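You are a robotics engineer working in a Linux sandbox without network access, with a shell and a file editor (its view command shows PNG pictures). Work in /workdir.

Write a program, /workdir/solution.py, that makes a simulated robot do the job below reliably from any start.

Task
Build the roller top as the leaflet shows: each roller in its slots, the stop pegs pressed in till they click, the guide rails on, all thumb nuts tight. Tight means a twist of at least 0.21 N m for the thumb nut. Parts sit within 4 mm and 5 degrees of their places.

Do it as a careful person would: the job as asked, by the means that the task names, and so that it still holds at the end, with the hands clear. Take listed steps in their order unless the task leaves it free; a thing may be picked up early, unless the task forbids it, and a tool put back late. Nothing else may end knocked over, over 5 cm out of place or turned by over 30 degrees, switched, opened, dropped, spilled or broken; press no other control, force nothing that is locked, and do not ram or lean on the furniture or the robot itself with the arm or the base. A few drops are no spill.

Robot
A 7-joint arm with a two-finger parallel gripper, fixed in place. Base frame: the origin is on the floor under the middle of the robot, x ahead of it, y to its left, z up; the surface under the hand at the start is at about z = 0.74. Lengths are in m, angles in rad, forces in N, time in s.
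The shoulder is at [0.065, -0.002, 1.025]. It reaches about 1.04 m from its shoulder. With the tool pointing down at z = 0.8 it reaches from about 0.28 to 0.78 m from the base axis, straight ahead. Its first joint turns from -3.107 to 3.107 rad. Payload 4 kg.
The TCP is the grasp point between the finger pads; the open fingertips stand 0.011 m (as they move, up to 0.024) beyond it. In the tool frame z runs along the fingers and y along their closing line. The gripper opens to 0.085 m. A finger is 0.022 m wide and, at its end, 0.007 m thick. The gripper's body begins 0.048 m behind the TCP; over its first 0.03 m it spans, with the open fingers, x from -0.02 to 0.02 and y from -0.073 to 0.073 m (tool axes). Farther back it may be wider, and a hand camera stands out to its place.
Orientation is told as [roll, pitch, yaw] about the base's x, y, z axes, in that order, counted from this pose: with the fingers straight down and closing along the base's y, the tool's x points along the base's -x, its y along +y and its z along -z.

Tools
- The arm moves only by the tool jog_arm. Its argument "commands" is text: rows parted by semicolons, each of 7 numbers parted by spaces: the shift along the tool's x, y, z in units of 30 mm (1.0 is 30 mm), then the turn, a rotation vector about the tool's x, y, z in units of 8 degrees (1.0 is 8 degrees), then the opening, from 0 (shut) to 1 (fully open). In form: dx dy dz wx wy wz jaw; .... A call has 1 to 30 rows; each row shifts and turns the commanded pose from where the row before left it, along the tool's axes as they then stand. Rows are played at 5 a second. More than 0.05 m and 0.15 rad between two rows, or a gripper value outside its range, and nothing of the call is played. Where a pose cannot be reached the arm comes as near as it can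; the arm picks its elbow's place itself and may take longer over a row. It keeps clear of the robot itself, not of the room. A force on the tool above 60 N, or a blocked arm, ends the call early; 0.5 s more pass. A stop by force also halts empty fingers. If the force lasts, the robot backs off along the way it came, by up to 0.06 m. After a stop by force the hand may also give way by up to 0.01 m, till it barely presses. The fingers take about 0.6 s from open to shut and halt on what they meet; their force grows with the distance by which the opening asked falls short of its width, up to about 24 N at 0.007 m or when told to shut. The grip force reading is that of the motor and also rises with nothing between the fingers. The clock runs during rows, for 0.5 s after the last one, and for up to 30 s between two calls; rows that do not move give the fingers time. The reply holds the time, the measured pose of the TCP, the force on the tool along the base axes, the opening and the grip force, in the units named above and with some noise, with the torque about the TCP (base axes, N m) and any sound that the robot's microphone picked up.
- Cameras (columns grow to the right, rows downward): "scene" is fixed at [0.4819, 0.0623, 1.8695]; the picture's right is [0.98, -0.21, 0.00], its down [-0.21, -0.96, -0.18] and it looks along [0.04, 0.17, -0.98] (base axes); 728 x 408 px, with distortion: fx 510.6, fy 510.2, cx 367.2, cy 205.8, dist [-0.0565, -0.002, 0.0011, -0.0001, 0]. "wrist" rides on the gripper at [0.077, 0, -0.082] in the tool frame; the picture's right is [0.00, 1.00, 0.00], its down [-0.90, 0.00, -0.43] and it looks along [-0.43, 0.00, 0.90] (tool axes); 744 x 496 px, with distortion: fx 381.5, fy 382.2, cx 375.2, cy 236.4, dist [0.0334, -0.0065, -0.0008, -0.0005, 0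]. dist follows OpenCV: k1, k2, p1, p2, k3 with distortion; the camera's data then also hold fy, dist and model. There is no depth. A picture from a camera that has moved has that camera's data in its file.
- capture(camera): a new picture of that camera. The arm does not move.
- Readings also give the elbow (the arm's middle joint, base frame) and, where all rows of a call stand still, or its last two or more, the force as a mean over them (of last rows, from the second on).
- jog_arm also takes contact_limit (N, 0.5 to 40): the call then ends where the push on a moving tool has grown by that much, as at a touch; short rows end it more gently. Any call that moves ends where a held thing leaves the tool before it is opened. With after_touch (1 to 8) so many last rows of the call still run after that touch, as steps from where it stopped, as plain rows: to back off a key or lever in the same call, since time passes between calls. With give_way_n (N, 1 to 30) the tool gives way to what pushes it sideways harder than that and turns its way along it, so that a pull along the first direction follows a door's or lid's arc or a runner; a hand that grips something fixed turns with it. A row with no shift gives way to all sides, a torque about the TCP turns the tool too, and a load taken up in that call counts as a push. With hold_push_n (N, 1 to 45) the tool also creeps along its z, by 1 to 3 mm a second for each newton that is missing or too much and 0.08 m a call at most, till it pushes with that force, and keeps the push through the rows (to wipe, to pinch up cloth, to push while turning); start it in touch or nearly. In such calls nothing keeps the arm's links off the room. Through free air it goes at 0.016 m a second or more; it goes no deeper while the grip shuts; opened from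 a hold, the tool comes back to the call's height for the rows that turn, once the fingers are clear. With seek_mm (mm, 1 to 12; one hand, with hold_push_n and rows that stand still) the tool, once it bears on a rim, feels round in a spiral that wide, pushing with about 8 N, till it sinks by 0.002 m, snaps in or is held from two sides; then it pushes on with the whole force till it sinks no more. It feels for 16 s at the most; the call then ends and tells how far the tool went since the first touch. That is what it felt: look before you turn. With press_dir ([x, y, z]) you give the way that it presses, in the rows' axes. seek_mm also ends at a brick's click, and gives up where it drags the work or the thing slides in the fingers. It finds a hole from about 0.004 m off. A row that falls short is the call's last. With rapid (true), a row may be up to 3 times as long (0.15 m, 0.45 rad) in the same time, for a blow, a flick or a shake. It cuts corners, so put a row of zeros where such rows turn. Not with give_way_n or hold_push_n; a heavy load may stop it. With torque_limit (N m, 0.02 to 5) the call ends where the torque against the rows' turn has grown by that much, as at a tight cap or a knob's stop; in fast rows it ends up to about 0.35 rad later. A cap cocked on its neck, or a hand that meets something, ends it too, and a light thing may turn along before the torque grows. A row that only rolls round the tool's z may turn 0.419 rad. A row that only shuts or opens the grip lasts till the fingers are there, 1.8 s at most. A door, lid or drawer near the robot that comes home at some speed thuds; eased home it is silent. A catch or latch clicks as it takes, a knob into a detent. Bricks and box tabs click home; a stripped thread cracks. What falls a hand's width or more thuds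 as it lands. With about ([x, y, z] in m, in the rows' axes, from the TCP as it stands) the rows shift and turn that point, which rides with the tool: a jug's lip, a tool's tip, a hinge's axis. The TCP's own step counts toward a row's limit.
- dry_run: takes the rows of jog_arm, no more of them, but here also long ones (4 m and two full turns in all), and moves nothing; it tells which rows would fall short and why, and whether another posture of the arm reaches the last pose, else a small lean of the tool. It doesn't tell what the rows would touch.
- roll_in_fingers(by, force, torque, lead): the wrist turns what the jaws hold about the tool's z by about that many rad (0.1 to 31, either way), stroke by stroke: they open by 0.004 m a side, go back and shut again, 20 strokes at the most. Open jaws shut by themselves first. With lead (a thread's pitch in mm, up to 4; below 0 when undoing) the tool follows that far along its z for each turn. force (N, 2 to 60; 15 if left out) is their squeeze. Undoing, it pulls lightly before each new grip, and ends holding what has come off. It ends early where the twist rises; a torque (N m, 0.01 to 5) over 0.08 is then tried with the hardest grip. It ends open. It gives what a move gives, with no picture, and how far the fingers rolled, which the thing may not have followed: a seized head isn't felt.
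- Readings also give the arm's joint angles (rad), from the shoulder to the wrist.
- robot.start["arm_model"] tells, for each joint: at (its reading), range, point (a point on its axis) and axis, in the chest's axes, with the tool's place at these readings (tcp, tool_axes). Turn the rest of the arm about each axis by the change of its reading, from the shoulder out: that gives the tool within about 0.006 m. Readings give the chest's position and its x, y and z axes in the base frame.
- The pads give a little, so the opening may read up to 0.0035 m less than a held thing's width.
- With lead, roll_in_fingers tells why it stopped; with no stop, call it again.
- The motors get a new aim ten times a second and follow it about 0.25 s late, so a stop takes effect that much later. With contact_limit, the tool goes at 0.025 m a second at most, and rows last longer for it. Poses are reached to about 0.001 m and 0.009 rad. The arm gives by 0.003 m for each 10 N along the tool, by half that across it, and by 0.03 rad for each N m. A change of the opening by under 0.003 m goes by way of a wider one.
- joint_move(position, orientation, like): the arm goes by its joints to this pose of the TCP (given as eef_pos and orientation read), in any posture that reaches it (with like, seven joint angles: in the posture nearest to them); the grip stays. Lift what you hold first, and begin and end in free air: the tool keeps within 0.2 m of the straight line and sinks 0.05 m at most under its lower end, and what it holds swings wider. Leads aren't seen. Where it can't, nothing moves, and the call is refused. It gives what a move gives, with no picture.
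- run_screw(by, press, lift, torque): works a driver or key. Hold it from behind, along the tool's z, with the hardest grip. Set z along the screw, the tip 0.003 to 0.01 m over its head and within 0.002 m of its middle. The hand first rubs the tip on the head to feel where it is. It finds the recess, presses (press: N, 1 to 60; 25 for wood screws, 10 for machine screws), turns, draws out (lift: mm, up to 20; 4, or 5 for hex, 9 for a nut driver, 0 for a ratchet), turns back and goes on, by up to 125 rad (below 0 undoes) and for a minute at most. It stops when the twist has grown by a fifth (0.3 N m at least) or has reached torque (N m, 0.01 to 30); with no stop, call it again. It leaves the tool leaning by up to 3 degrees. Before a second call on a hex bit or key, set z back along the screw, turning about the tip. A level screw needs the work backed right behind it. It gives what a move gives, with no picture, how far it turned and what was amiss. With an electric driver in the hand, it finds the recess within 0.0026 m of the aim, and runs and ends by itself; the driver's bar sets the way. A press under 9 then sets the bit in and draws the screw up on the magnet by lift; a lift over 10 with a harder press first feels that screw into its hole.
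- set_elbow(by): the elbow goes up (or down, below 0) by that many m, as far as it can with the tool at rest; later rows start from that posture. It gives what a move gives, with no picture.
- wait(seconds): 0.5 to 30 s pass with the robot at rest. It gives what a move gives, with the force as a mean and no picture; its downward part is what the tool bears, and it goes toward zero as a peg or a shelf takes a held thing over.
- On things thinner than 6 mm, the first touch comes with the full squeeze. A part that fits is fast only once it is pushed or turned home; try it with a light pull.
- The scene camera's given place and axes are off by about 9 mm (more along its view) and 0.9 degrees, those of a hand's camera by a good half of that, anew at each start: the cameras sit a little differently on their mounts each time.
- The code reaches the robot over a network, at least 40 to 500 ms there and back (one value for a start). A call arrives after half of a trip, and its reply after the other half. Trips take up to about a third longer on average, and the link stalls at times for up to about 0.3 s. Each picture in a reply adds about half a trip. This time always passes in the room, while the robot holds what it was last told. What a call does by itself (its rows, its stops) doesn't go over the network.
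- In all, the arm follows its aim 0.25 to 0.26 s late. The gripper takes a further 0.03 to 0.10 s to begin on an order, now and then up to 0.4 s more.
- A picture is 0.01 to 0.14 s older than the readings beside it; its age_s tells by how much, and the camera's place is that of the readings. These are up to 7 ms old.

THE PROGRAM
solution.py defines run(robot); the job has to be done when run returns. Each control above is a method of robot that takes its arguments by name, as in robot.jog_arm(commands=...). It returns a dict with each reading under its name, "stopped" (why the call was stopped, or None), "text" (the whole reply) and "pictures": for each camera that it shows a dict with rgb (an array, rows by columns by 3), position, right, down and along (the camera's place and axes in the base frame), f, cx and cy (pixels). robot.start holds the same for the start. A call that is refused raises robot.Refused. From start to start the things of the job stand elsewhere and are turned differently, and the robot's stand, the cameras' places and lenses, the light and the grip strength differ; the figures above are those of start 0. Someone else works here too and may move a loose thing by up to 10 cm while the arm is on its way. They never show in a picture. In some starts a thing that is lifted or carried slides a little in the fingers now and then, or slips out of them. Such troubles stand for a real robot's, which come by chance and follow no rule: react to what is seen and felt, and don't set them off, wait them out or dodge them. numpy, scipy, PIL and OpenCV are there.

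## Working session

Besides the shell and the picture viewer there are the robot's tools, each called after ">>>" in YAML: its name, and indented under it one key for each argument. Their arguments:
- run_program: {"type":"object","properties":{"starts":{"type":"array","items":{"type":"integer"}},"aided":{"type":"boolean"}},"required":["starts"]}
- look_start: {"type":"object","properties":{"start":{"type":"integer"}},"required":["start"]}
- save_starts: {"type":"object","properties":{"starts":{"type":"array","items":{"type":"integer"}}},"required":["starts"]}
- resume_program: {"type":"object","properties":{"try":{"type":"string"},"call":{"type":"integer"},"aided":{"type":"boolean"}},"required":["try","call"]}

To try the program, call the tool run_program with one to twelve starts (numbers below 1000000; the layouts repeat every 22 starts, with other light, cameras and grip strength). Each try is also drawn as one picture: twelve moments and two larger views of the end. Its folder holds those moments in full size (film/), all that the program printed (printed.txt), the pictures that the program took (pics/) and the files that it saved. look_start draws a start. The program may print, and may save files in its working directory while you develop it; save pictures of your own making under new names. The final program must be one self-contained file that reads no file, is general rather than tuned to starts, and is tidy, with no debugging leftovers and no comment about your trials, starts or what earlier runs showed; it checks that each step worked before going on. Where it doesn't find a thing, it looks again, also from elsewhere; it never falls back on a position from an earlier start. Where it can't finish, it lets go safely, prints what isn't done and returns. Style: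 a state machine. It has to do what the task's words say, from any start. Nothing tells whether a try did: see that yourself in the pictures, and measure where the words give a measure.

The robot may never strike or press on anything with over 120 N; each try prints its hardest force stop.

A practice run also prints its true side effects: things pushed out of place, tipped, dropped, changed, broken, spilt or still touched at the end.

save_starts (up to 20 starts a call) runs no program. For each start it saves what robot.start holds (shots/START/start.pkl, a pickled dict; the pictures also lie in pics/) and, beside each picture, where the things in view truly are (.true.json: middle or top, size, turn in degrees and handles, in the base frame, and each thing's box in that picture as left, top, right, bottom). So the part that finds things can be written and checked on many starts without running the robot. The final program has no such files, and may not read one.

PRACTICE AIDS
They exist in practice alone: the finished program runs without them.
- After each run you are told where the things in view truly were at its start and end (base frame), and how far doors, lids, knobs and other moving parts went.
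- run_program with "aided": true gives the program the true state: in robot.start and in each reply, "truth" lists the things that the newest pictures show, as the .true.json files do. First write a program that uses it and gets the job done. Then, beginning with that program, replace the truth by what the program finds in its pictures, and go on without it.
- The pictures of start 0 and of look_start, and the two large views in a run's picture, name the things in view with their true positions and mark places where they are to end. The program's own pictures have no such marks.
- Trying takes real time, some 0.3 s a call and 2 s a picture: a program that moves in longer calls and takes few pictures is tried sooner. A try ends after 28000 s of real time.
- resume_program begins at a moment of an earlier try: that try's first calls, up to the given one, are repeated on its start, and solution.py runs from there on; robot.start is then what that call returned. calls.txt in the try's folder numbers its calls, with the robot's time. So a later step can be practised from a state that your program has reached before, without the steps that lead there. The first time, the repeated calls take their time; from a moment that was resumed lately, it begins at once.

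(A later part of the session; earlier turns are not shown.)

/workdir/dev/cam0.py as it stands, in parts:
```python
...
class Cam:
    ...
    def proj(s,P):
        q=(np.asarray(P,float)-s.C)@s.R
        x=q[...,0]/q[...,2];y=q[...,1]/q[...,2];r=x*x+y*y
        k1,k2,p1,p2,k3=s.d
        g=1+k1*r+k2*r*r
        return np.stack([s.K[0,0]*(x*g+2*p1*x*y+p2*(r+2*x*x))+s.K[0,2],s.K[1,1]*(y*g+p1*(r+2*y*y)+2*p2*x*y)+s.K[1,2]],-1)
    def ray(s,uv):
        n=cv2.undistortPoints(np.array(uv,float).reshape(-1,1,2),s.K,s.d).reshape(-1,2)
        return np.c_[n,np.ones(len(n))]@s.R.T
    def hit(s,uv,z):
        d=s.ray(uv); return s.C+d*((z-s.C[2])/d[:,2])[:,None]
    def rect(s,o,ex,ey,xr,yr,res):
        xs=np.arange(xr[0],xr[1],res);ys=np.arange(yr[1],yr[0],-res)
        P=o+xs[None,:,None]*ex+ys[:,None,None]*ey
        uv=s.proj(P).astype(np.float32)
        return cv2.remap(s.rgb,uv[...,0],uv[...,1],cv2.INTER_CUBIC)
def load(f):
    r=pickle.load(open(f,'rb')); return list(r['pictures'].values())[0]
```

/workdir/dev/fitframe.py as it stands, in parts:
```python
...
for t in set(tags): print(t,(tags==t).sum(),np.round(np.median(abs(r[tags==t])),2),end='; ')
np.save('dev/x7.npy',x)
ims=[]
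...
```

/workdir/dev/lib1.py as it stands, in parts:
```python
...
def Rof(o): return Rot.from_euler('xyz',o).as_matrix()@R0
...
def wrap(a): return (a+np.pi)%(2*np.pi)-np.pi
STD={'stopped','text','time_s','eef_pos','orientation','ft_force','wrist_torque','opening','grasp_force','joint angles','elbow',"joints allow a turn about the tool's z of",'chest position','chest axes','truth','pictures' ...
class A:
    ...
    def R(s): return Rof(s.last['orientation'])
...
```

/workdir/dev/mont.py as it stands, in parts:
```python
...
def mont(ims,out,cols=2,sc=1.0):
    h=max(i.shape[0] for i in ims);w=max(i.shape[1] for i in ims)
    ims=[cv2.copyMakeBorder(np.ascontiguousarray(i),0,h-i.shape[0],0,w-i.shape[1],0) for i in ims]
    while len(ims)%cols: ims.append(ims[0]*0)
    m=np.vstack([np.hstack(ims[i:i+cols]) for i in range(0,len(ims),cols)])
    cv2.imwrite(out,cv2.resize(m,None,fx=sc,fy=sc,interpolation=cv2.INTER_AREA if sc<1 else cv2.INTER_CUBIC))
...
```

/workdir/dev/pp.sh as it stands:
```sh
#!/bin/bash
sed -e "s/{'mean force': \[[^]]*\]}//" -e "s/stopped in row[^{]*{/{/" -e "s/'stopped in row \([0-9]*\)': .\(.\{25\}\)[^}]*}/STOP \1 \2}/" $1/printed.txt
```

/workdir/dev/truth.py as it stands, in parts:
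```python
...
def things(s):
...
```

```bash
cd /workdir; for d in runs/009* runs/010*; do echo $d; dev/pp.sh $d | grep -v '^grip' | tail -n +8 | cut -c1-200; head -1 $d/printed.txt; done
```

```text
runs/009_start0
go 17.4 p [0.2713, 0.3938, 0.8888] e [-0.  -0.3  0.4] [-2.  1. -0.] F [0.4, 0.0, -0.8] T [-0.03, 0.0, -0.01] o 0.0275 23.7 q7 0.771  
go 21.5 p [0.7259, 0.2318, 0.8887] e [-0.8 -0.7 -0.7] [-3. -3. -1.] F [-0.4, 0.4, 1.1] T [0.0, 0.01, -0.05] o 0.0275 24.0 q7 0.529  
go 23.9 p [0.7757, 0.2956, 0.8591] e [-0.3  0.  -0.3] [-1. -3.  0.] F [-0.4, -0.4, 0.1] T [0.0, 0.02, 0.0] o 0.0275 23.7 q7 0.346  
go 25.4 p [0.7761, 0.2949, 0.8323] e [ 0.1 -0.7 -1.1] [-3. -3. -3.] F [0.0, 0.1, -0.6] T [0.02, 0.03, 0.0] o 0.0275 23.5 q7 0.365  
  fine 4 [ 0.4 -0.2 -0.1] [-1. -3. -2.]
touch z 0.8293796127823516 [0.62, 1.072, 0.593, 0.97, -0.698, 0.833, 0.361]
go 32.8 p [0.7758, 0.2952, 0.8241] e [-0.3 -0.6  6.2] [-1. -3. -2.] F [0.4, -0.1, 0.3] T [-0.01, 0.03, -0.07] o 0.0275 24.2 q7 0.367 {STOP 2 the force on the tool cha}
go 50.3 p [0.7747, 0.2933, 0.8237] e [-1.1 -1.9 -0.4] [ 25. -28.   6.] F [-2.3, 1.9, 5.6] T [0.11, 0.02, -0.11] o 0.0275 24.1 q7 0.414  {'mean force': [0.82, -0.12, 4.46], 'the tool went since the fir
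[([0.636, 0.319, 0.77], -38.0, 0), ([0.782, 0.297, 0.804], 123.0, 0)]
c [0.78174385 0.29650467 0.80734219] [0.78250083 0.29832611 0.801     ]
arc0.9 53.8 p [0.7753, 0.3001, 0.8238] e [-0.1  0.4 -0.2] [-0. -0.  4.] F [-2.3, 2.5, 5.2] T [0.2, 0.04, 0.03] o 0.0269 23.3 q7 -0.812  
arc-0.9 59.0 p [0.7807, 0.284, 0.82] e [ 1.  -5.7 -4. ] [-14.   2.  -5.] F [-0.4, 0.6, 0.2] T [-0.03, -0.01, -0.04] o 0.0375 0.0 q7 1.178  
arc0.9 63.8 p [0.773, 0.3016, 0.819] e [-2.4  1.9 -5. ] [-6.  8.  2.] F [-6.2, 3.2, 0.5] T [0.07, 0.1, 0.04] o 0.0281 11.3 q7 -0.848  
[([0.636, 0.319, 0.77], -38.0, 0), ([0.782, 0.297, 0.804], -22.0, 0)]
arc-0.9 69.6 p [0.7808, 0.2858, 0.82] e [ 1.1 -3.9 -4. ] [-12.   2.  -5.] F [-1.0, 0.3, -0.1] T [-0.05, -0.02, 0.0] o 0.0385 0.0 q7 1.169  
arc0.9 74.3 p [0.7725, 0.3017, 0.8203] e [-2.9  2.  -3.7] [-8.  9.  5.] F [-5.9, 2.2, 0.3] T [0.1, 0.04, -0.03] o 0.0282 11.6 q7 -0.85  
arc-0.9 79.5 p [0.7819, 0.2847, 0.8223] e [ 2.2 -5.  -1.7] [-6.  4.  2.] F [-0.7, -0.8, 0.7] T [-0.02, -0.03, 0.0] o 0.0386 0.1 q7 1.171  
arc0.9 84.3 p [0.773, 0.3011, 0.8219] e [-2.4  1.4 -2.1] [-3.  7.  4.] F [-9.0, 1.4, 1.2] T [0.0, 0.16, -0.05] o 0.0274 9.4 q7 -0.86  
[([0.636, 0.319, 0.77], -38.0, 0), ([0.782, 0.297, 0.803], 140.0, 0)]
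arc-0.9 90.1 p [0.7827, 0.2866, 0.8244] e [ 3.  -3.1  0.4] [-12.  -1.  -1.] F [-0.1, -0.2, 0.6] T [0.0, 0.03, 0.0] o 0.038 0.0 q7 1.15  
arc0.9 94.9 p [0.7739, 0.3007, 0.823] e [-1.5  1.  -1. ] [-4. 10.  5.] F [-8.3, 2.6, 1.1] T [0.02, 0.1, 0.02] o 0.0276 9.6 q7 -0.864  
arc-0.9 100.1 p [0.7829, 0.2859, 0.8236] e [ 3.2 -3.8 -0.4] [-7. -1. -1.] F [-0.9, 1.0, -0.1] T [0.0, 0.02, -0.01] o 0.0376 0.1 q7 1.148  
arc0.9 104.9 p [0.7747, 0.3006, 0.8237] e [-0.7  0.9 -0.3] [-4. 14. -2.] F [-7.3, 1.6, 0.8] T [0.02, 0.13, -0.03] o 0.0277 9.2 q7 -0.876  
[([0.637, 0.319, 0.77], -38.0, 0), ([0.782, 0.297, 0.803], -59.0, 0)]
arc-0.9 110.8 p [0.7838, 0.2867, 0.8257] e [ 4.1 -3.   1.7] [-13.   2.  -4.] F [-0.1, 0.4, 0.3] T [0.0, 0.03, 0.03] o 0.0384 0.1 q7 1.133  
arc0.9 115.7 p [0.7758, 0.3001, 0.8247] e [0.4 0.4 0.7] [-4. 10. -2.] F [-5.7, 0.9, 0.2] T [0.03, 0.08, -0.01] o 0.0275 10.9 q7 -0.887  
arc-0.9 120.9 p [0.7841, 0.2866, 0.8264] e [ 4.4 -3.1  2.4] [-11.   2.   2.] F [-0.2, -0.2, -0.3] T [0.01, -0.01, 0.01] o 0.0379 0.2 q7 1.121  
arc0.9 125.6 p [0.7768, 0.2995, 0.8257] e [ 1.4 -0.2  1.7] [-6. 13. -0.] F [-7.3, 2.2, 1.4] T [0.06, 0.11, -0.01] o 0.0276 9.9 q7 -0.895  
[([0.637, 0.319, 0.77], -38.0, 0), ([0.782, 0.297, 0.802], 118.0, 0)]
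go 129.8 p [0.7797, 0.2986, 0.9071] e [ 4.3 -1.1  3.1] [-9.  1. -2.] F [-0.2, -0.1, 0.1] T [-0.01, 0.0, 0.0] o 0.0401 0.1 q7 -0.902  
go 133.3 p [0.605, 0.2725, 0.9431] e [ 4.9 -0.2  3.1] [-11.  -1.  -4.] F [0.1, -0.2, -0.4] T [0.0, 0.01, 0.04] o 0.0401 0.1 q7 0.873  
go 136.0 p [0.6282, 0.3033, 0.9427] e [ 3.5 -0.9  2.7] [-9.  5. -4.] F [-1.0, 0.7, 0.7] T [0.0, 0.01, 0.01] o 0.0401 0.1 q7 1.473  
go 139.5 p [0.6044, 0.2719, 0.9429] e [ 4.3 -0.8  2.9] [-7.  3.  0.] F [-0.5, 0.2, 0.3] T [0.03, 0.01, -0.03] o 0.0401 0.0 q7 0.548  
go 143.8 p [0.6039, 0.2716, 0.9432] e [ 3.8 -1.1  3.2] [-4.  3. -1.] F [0.7, -0.3, -0.3] T [0.04, -0.03, -0.04] o 0.0401 0.1 q7 -0.885  
go 150.3 p [0.6284, 0.3035, 0.9426] e [ 3.7 -0.7  2.6] [-9.  1. -4.] F [0.1, 0.9, -0.3] T [-0.03, 0.01, -0.03] o 0.0401 0.0 q7 1.962  
go 153.1 p [0.4941, 0.293, 0.8439] e [ 3.6 -1.9  3.9] [-9.  1. -6.] F [-0.1, -0.1, 0.4] T [-0.01, 0.01, 0.01] o 0.0 18.3 q7 1.836  
go 154.8 p [0.5004, 0.3001, 0.7836] e [ 3.8 -2.7  3.6] [-9.  1. -6.] F [0.7, -0.6, -0.5] T [0.01, -0.01, -0.02] o 0.0 19.0 q7 1.822  
go 156.7 p [0.5779, 0.2382, 0.7831] e [ 2.5 -3.   3.1] [-9.  1. -6.] F [0.7, -0.8, 0.2] T [0.03, 0.01, -0.01] o 0.0 18.9 q7 1.993  
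go 159.6 p [0.5877, 0.2495, 0.7819] e [ -2.5 -10.6   1.9] [-24.  15. -11.] F [-12.9, -12.0, 4.4] T [-0.1, 0.06, -0.06] o 0.0 18.4 q7 1.976  
[([0.642, 0.325, 0.77], -38.0, 0), ([0.788, 0.302, 0.802], 118.0, 0)]
1797881715.967011
mode 0 1797881532.970433
runs/009_start22
go 14.9 p [0.275, 0.3969, 0.8865] e [ 2.4 -0.4 -1.4] [ 0. -0. -1.] F [0.4, -0.3, 0.6] T [0.02, 0.02, 0.02] o 0.0275 41.8 q7 -0.126  
go 18.7 p [0.7296, 0.23, 0.8879] e [-1.  -2.8 -0.8] [ 2.  1. -1.] F [0.0, -0.2, 0.7] T [0.02, -0.03, 0.01] o 0.0275 41.5 q7 -0.019  
go 20.4 p [0.7824, 0.2954, 0.8558] e [ 2.5 -0.4 -2.9] [ 2.  1. -1.] F [-0.8, -0.2, -0.1] T [0.01, -0.02, -0.01] o 0.0275 41.8 q7 -0.03  
go 21.6 p [0.7823, 0.2943, 0.8296] e [ 2.4 -1.5 -3.1] [ 1.  2. -1.] F [-0.7, -0.1, 0.1] T [-0.02, 0.02, -0.03] o 0.0275 41.9 q7 -0.033  
  fine 1 [-0.  -0.2  1.1] [ 2.  1. -1.]
touch z 0.8287003593886475 [0.356, 1.234, -0.169, 0.44, 0.168, 1.248, -0.038]
go 24.1 p [0.7794, 0.2965, 0.8236] e [ 1.2 -0.4  4.7] [ 0. -0. -1.] F [0.3, 0.9, 1.3] T [-0.01, -0.04, -0.04] o 0.0275 42.1 q7 -0.044 {STOP 2 the force on the tool cha}
go 35.5 p [0.7794, 0.2965, 0.8235] e [ 0.   0.  -0.1] [ 0. -1. -3.] F [1.3, 1.1, 1.1] T [-0.04, 0.02, -0.02] o 0.0273 41.7 q7 -0.045 {'mean force': [0.16, -1.1, 4.18], 'the tool went since the first t
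[([0.637, 0.32, 0.77], -38.0, 0), ([0.782, 0.298, 0.804], 124.0, 0)]
c [0.78202562 0.298986   0.80654059] [0.78250083 0.29832611 0.801     ]
arc1.2 37.4 p [0.7789, 0.2962, 0.824] e [ 1.  -0.   0.9] [-5.  3.  0.] F [5.8, 2.5, -0.3] T [-0.43, 0.24, 0.05] o 0.0292 41.6 q7 -1.056  
arc-1.2 41.8 p [0.7792, 0.2993, 0.8235] e [-0.5  1.2 -0.2] [-4.  2.  2.] F [0.5, -0.6, -0.9] T [-0.05, -0.01, 0.02] o 0.0381 0.1 q7 1.065  
arc1.2 45.7 p [0.7786, 0.2978, 0.8211] e [ 0.7  1.6 -2. ] [-3.  3. -5.] F [6.5, 3.1, -0.1] T [-0.1, 0.04, 0.04] o 0.029 22.6 q7 -1.03  
[([0.637, 0.32, 0.771], -38.0, 0), ([0.782, 0.298, 0.804], -70.0, 0)]
arc-1.2 50.0 p [0.7789, 0.2985, 0.8225] e [-0.8  0.4 -1.2] [ 0. -2.  1.] F [0.5, -0.1, -1.4] T [-0.01, -0.02, 0.03] o 0.0385 0.1 q7 1.054  
arc1.2 53.7 p [0.7799, 0.2954, 0.8231] e [ 2.  -0.8 -0. ] [-11.  -3.  -7.] F [7.1, -0.8, -0.5] T [-0.21, 0.09, 0.0] o 0.0284 22.6 q7 -1.031  
arc-1.2 57.9 p [0.7793, 0.297, 0.8227] e [-0.4 -1.1 -1. ] [ 0. -1.  3.] F [-0.3, -1.0, -0.5] T [0.12, -0.03, 0.01] o 0.0375 0.1 q7 1.058  
arc1.2 61.6 p [0.7794, 0.2956, 0.823] e [ 1.5 -0.6 -0.1] [-10.  -3.  -9.] F [4.7, 0.7, 0.3] T [-0.26, 0.09, 0.02] o 0.029 23.5 q7 -1.031  
[([0.637, 0.32, 0.77], -38.0, 0), ([0.782, 0.298, 0.803], 19.0, 0)]
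arc-1.2 66.1 p [0.7789, 0.2994, 0.8236] e [-0.8  1.3 -0.1] [-3. -1.  5.] F [-0.5, 0.3, -0.5] T [-0.01, 0.0, 0.02] o 0.0375 0.1 q7 1.063  
arc1.2 69.8 p [0.7795, 0.2953, 0.8238] e [ 1.6 -0.9  0.7] [-1. -3. -3.] F [8.5, 0.5, 0.3] T [-0.16, 0.02, 0.02] o 0.0285 22.7 q7 -1.016  
arc-1.2 73.9 p [0.7778, 0.2985, 0.8228] e [-1.9  0.4 -0.9] [ 0. -2.  5.] F [-1.3, -0.1, -0.1] T [0.05, 0.03, 0.0] o 0.0384 0.2 q7 1.058  
arc1.2 77.5 p [0.7795, 0.2955, 0.823] e [ 1.6 -0.7 -0.1] [-11.  -3.  -4.] F [8.2, 1.8, 0.2] T [-0.16, 0.03, 0.01] o 0.0282 22.1 q7 -1.021  
[([0.637, 0.32, 0.77], -38.0, 0), ([0.782, 0.298, 0.802], 110.0, 0)]
arc-1.2 82.3 p [0.7787, 0.2979, 0.8236] e [-1.  -0.2 -0.1] [ 0. -1.  7.] F [0.1, 0.2, 0.1] T [-0.01, -0.01, -0.01] o 0.0382 0.0 q7 1.065  
arc1.2 86.0 p [0.7791, 0.2956, 0.8241] e [ 1.2 -0.6  1. ] [-8. -4. -3.] F [6.6, 0.0, 0.6] T [-0.14, -0.06, -0.01] o 0.0281 21.2 q7 -1.023  
arc-1.2 91.1 p [0.7776, 0.2991, 0.8226] e [-2.1  1.  -1.1] [ 0. -2.  2.] F [-0.3, -0.8, -0.3] T [-0.01, -0.01, -0.02] o 0.0381 0.2 q7 1.049  
arc1.2 94.8 p [0.7792, 0.2955, 0.8238] e [ 1.3 -0.7  0.7] [-6. -5. -3.] F [8.8, -0.1, 0.5] T [-0.27, 0.06, 0.02] o 0.0282 22.3 q7 -1.018  
[([0.637, 0.32, 0.77], -38.0, 0), ([0.783, 0.298, 0.802], -161.0, 0)]
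go 98.3 p [0.7756, 0.2996, 0.904] e [-2.3  3.4  0.9] [ 2. -2.  3.] F [0.4, -0.6, 0.3] T [-0.03, -0.02, -0.02] o 0.0407 0.1 q7 -1.105  
go 102.0 p [0.5976, 0.2723, 0.9413] e [-2.5 -0.4  1.3] [-1. -3.  2.] F [-0.2, 0.6, 0.1] T [-0.01, 0.0, 0.0] o 0.0407 0.0 q7 1.059  
go 104.4 p [0.6239, 0.3047, 0.9395] e [-0.8  0.5 -0.5] [-1.  1.  2.] F [0.2, 0.0, -0.2] T [-0.01, 0.02, 0.03] o 0.0407 0.0 q7 1.962  
go 107.6 p [0.5984, 0.2747, 0.9402] e [-1.7  2.   0.2] [ 2. -1. -2.] F [0.1, 0.9, 0.0] T [-0.01, -0.01, 0.02] o 0.0407 0.0 q7 0.639  
go 111.1 p [0.5988, 0.2741, 0.9394] e [-1.3  1.4 -0.6] [ 2. -4. -2.] F [-0.9, 0.0, -0.1] T [0.0, 0.0, 0.04] o 0.0407 0.1 q7 -0.798  
go 116.8 p [0.6224, 0.3048, 0.9399] e [-2.3  0.6 -0.1] [-1. -2.  0.] F [-0.3, -0.4, 0.3] T [-0.02, -0.01, -0.02] o 0.0407 0.0 q7 2.037  
go 118.9 p [0.4884, 0.2948, 0.8376] e [-2.1 -0.1 -2.4] [ 0. -3.  0.] F [-0.1, -0.3, 0.0] T [-0.01, 0.0, 0.02] o 0.0 31.2 q7 1.969  
go 120.3 p [0.4968, 0.3016, 0.7785] e [ 0.2 -1.2 -1.5] [-1. -2.  0.] F [0.6, -0.5, 0.0] T [0.03, -0.02, 0.0] o 0.0 31.6 q7 1.967  
go 121.9 p [0.5752, 0.2406, 0.779] e [-0.2 -0.6 -1. ] [-1. -2.  0.] F [-0.4, 0.2, 0.6] T [0.01, -0.03, 0.0] o 0.0 30.9 q7 2.122  
go 124.5 p [0.5825, 0.2517, 0.7785] e [-7.7 -8.4 -1.5] [-11.  11.  -7.] F [-11.8, -12.9, 4.7] T [0.01, 0.0, -0.05] o 0.0 31.1 q7 2.094  
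[([0.641, 0.324, 0.77], -38.0, 0), ([0.786, 0.302, 0.802], -161.0, 0)]
1797881680.4228575
mode 1 1797881532.3362253
runs/010*sed: can't read runs/010*/printed.txt: No such file or directory
head: cannot open 'runs/010*/printed.txt' for reading: No such file or directory
```

```bash
cd /workdir; python3 - <<'EOF'
import sys; sys.path.insert(0,'dev')
from cam0 import *; from mont import *
d='runs/009_start22/'
ims=[ld(d+n+'.pkl') for n in ('l0','l2')]
for n in ('s2','s3'):
    r=pickle.load(open(d+n+'.pkl','rb')); c=Cam(r['pictures']['scene']); u=c.proj(np.array(r['last']['eef_pos'])+[0,0,.1]).astype(int)
    ims.append(cv2.resize(ld(d+n+'.pkl')[max(0,u[1]-83):u[1]+82,u[0]-124:u[0]+124],None,fx=3,fy=3,interpolation=cv2.INTER_CUBIC))
for s in (18,21):
    r=pickle.load(open(f'shots/{s}/start.pkl','rb')); c=Cam(r['pictures']['scene']); u=c.proj(np.array(r['eef_pos'])+[0,0,.1]).astype(int)
    ims.append(cv2.resize(r['pictures']['scene']['rgb'][0:124,u[0]-93:u[0]+93,::-1],None,fx=4,fy=4,interpolation=cv2.INTER_CUBIC))
mont(ims,'dev/v/a.png',2,1)
EOF
```

```text
(no output)
```

View /workdir/dev/v/a.png

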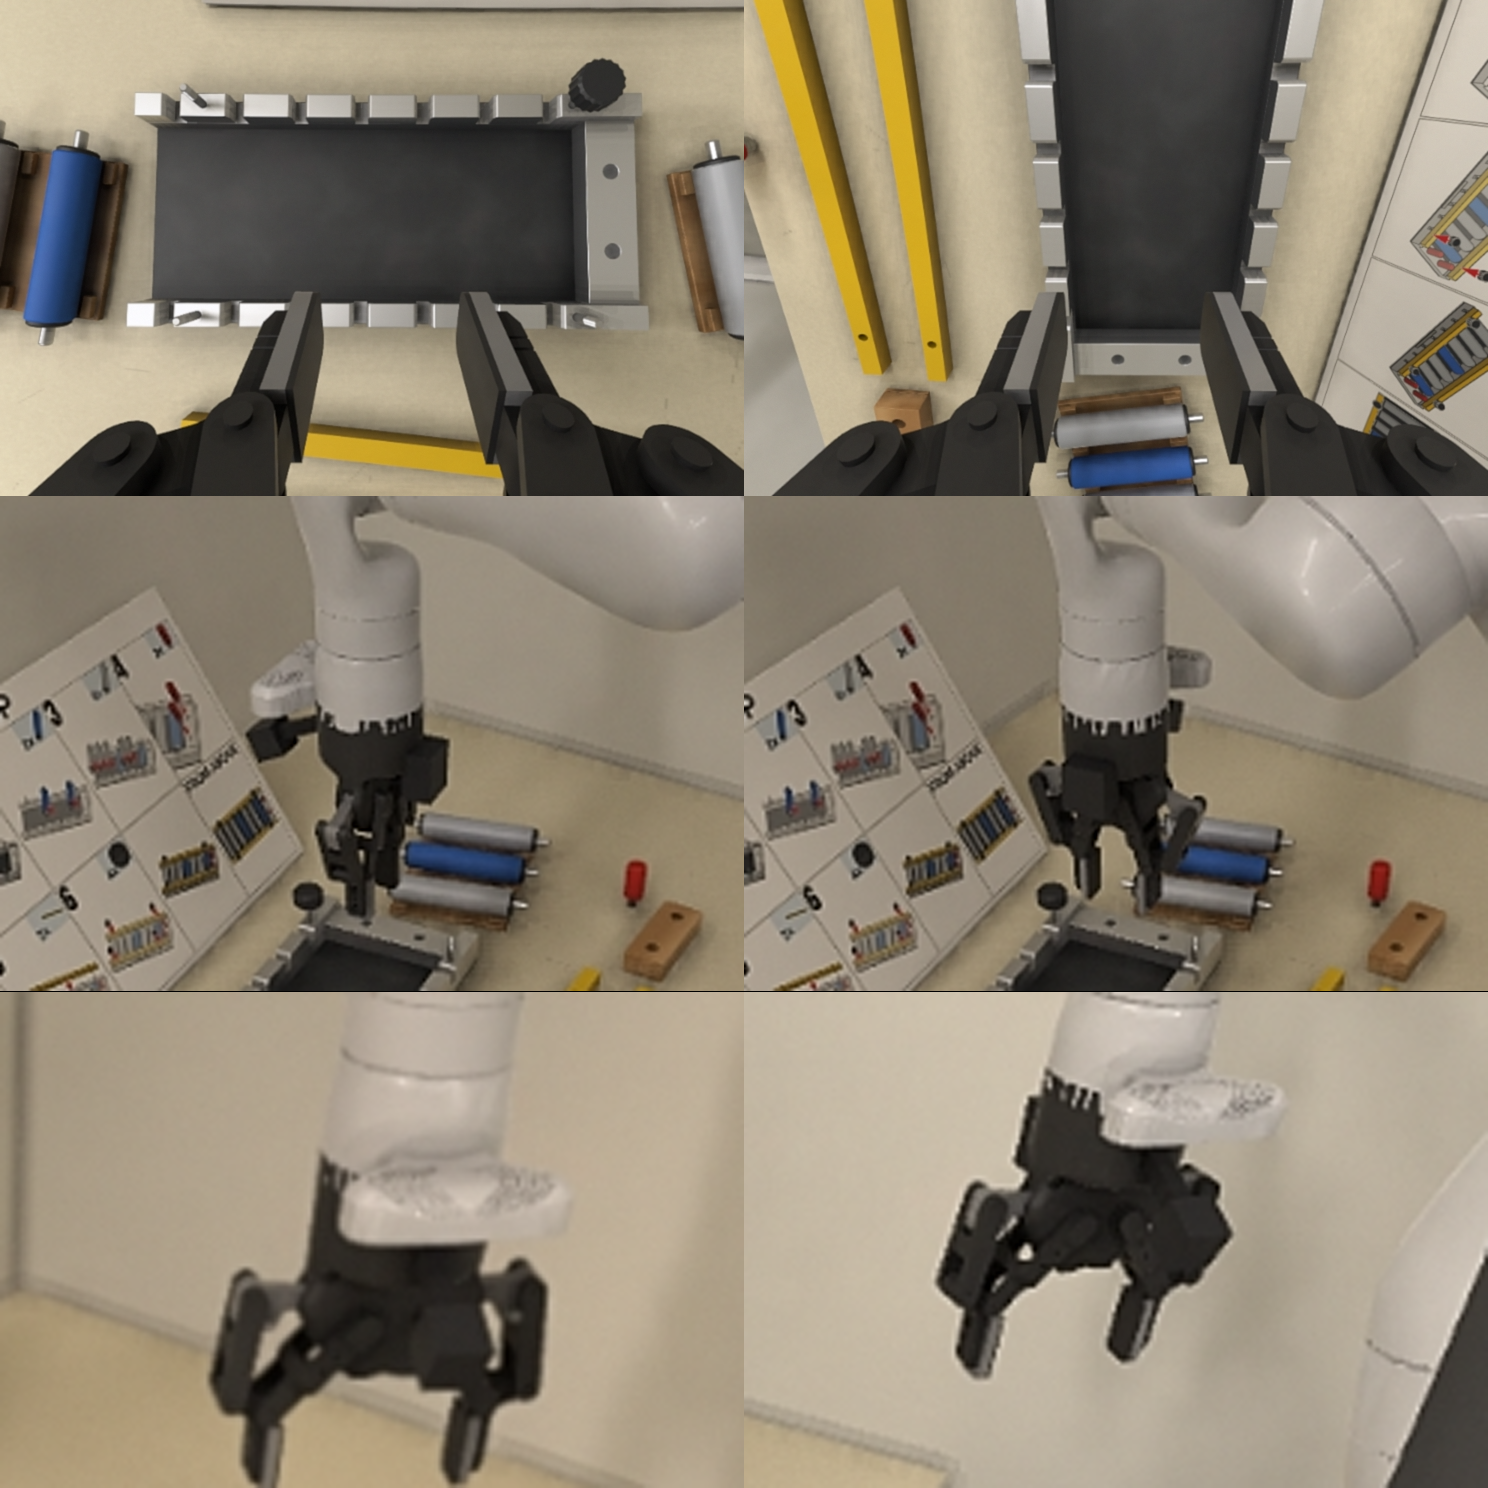

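```bash
cd /workdir; python3 - <<'EOF'
import sys; sys.path.insert(0,'dev')
from cam0 import *; from truth import *
L={0:((387,85),(550,160),(625,56)),6:((240,217),(333,146),(287,55)),10:((282,217),(338,155),(299,70)),14:((248,233),(360,145),(312,34)),16:((268,218),(328,142),(270,46)),2:((181,262),(258,147),(180,49)),13:((413,99),(589,156),(665,38)),4:((255,222),(329,146),(278,48)),5:((269,206),(370,136),(330,58)),18:((229,240),(355,161),(310,57)),15:((284,198),(345,132),(298,44)),1:((242,214),(358,129),(311,32)),7:((274,220),(341,135),(291,52))}
for s,(a,b,c) in L.items():
    cam=Cam(pickle.load(open(f'shots/{s}/start.pkl','rb'))['pictures']['scene'])
    T=things(s); f=[t for t in T if 'frame' in t['name']][0]
    # correct camera bias by the true boxes
    d=np.mean([cam.hit([(t['box'][0]+t['box'][2])/2,(t['box'][1]+t['box'][3])/2],t['centre'][2])[0]-t['centre'] for t in json.load(open(f'shots/{s}/pics/000_scene.true.json'))['things'] if 'roller' in t['name'] and 'frame' not in t['name']],0)
    A,B=cam.hit([a,b],.742)-d; e=(B-A)/np.linalg.norm(B-A); r=cam.ray(c)[0]; C=cam.C-d+r*((B-cam.C+d)@e)/(r@e)
    y=np.radians(f['yaw']);R=np.array([[np.cos(y),np.sin(y)],[-np.sin(y),np.cos(y)]]);l=lambda P:np.round(R@(P[:2]-f['centre'][:2])*1000)
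    n=np.array([-e[1],e[0],0])
    st=[np.r_[R.T@[x,.0725]+f['centre'][:2],0] for x in(-.128,.128)]
    print(s,l(A),l(B),'h %.3f lean %.0f'%(C[2]-.74,np.degrees(np.arctan2((C-B)@n,C[2]-.74))),'stud gap',[int((A-q)@n*1000) for q in st],'dist from base %.3f'%((A-[.06,0,0])@n))
EOF
```

```text
0 [-140.  163.] [275. 162.] h 0.251 lean 31 stud gap [90, 89] dist from base 0.770
6 [-182.  209.] [212.  99.] h 0.261 lean 29 stud gap [116, 48] dist from base 0.758
10 [-90. 164.] [292.  97.] h 0.277 lean 24 stud gap [96, 52] dist from base 0.763
14 [-297.  162.] [ 87. 109.] h 0.275 lean 29 stud gap [65, 31] dist from base 0.638
16 [-193.  104.] [144. 148.] h 0.284 lean 29 stud gap [39, 72] dist from base 0.708
2 [-300.  163.] [119. 175.] h 0.255 lean 31 stud gap [95, 102] dist from base 0.687
13 [-109.  171.] [309. 202.] h 0.269 lean 29 stud gap [96, 115] dist from base 0.812
4 [-179.  108.] [194. 159.] h 0.280 lean 27 stud gap [42, 77] dist from base 0.717
5 [-238.  162.] [201. 177.] h 0.227 lean 36 stud gap [92, 101] dist from base 0.710
18 [-302.  178.] [104. 152.] h 0.253 lean 31 stud gap [94, 77] dist from base 0.734
15 [-70. 150.] [327. 142.] h 0.271 lean 28 stud gap [78, 73] dist from base 0.752
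1 [-183.  201.] [277. 205.] h 0.254 lean 31 stud gap [128, 131] dist from base 0.800
7 [-178.  152.] [241. 180.] h 0.260 lean 31 stud gap [83, 99] dist from base 0.658
```

```bash
cd /workdir; python3 - <<'EOF'
import sys; sys.path.insert(0,'dev')
from cam0 import *; from mont import *; from lib1 import *
import glob
x=np.load('dev/x7.npy')
# nominal mount
L=[];RR=[]
for f in glob.glob('runs/00[789]*/*.pkl'):
    r=pickle.load(open(f,'rb'))
    if 'wrist' not in r['pictures']: continue
    c=Cam(r['pictures']['wrist']);R=Rof(r['last']['orientation']);L.append(R.T@(c.C-r['last']['eef_pos']));RR.append(Rot.from_matrix(R.T@c.R))
print(np.median(L,0),np.std(L,0)); M=Rot.concatenate(RR); Mm=M.mean(); print(np.round(Mm.as_matrix(),5),np.std((Mm.inv()*M).as_rotvec(),0))
ims=[]
def grid(im,xr,yr,res):
    im=im[:,:,::-1].astype(float); im=(255*(im/255)**.6).astype(np.uint8).copy()
    for v in np.arange(np.ceil(xr[0]*100),xr[1]*100):
        u=int((v/100-xr[0])/res);cv2.line(im,(u,0),(u,2000),(0,255,0),1);cv2.putText(im,str(int(v*10)),(u+2,12),0,.4,(0,0,255))
    for v in np.arange(np.ceil(yr[0]*100),yr[1]*100):
        u=int((yr[1]-v/100)/res);cv2.line(im,(0,u),(2000,u),(0,255,0),1);cv2.putText(im,str(int(v*10)),(2,u-2),0,.4,(0,0,255))
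    return im
for f,px in(('007_start7/r0_b',.011),('007_start7/p0_c',.0),('008_start7/n0_c',0.0),('007_start7/r0_a',.0135)):
    r=pickle.load(open('runs/'+f+'.pkl','rb'));c=Cam(r['pictures']['wrist'],x[:6]);R=Rof(r['last']['orientation']);p=np.array(r['last']['eef_pos'])
    xr=(-.075,.075);yr=(-.06,.055)
    ims.append(grid(c.rect(p+R[:,0]*px,R[:,1],R[:,2],xr,yr,.0002),xr,yr,.0002))
mont(ims,'dev/v/a.png',2,1)
EOF
```

```text
[ 0.076813   -0.00050543 -0.08203869] [0.00042575 0.00040201 0.00024639]
[[-4.2000e-04 -9.0251e-01 -4.3066e-01]
 [ 1.0000e+00 -2.0000e-04 -5.6000e-04]
 [ 4.2000e-04 -4.3066e-01  9.0251e-01]] [0.00059877 0.00076452 0.00076387]
```

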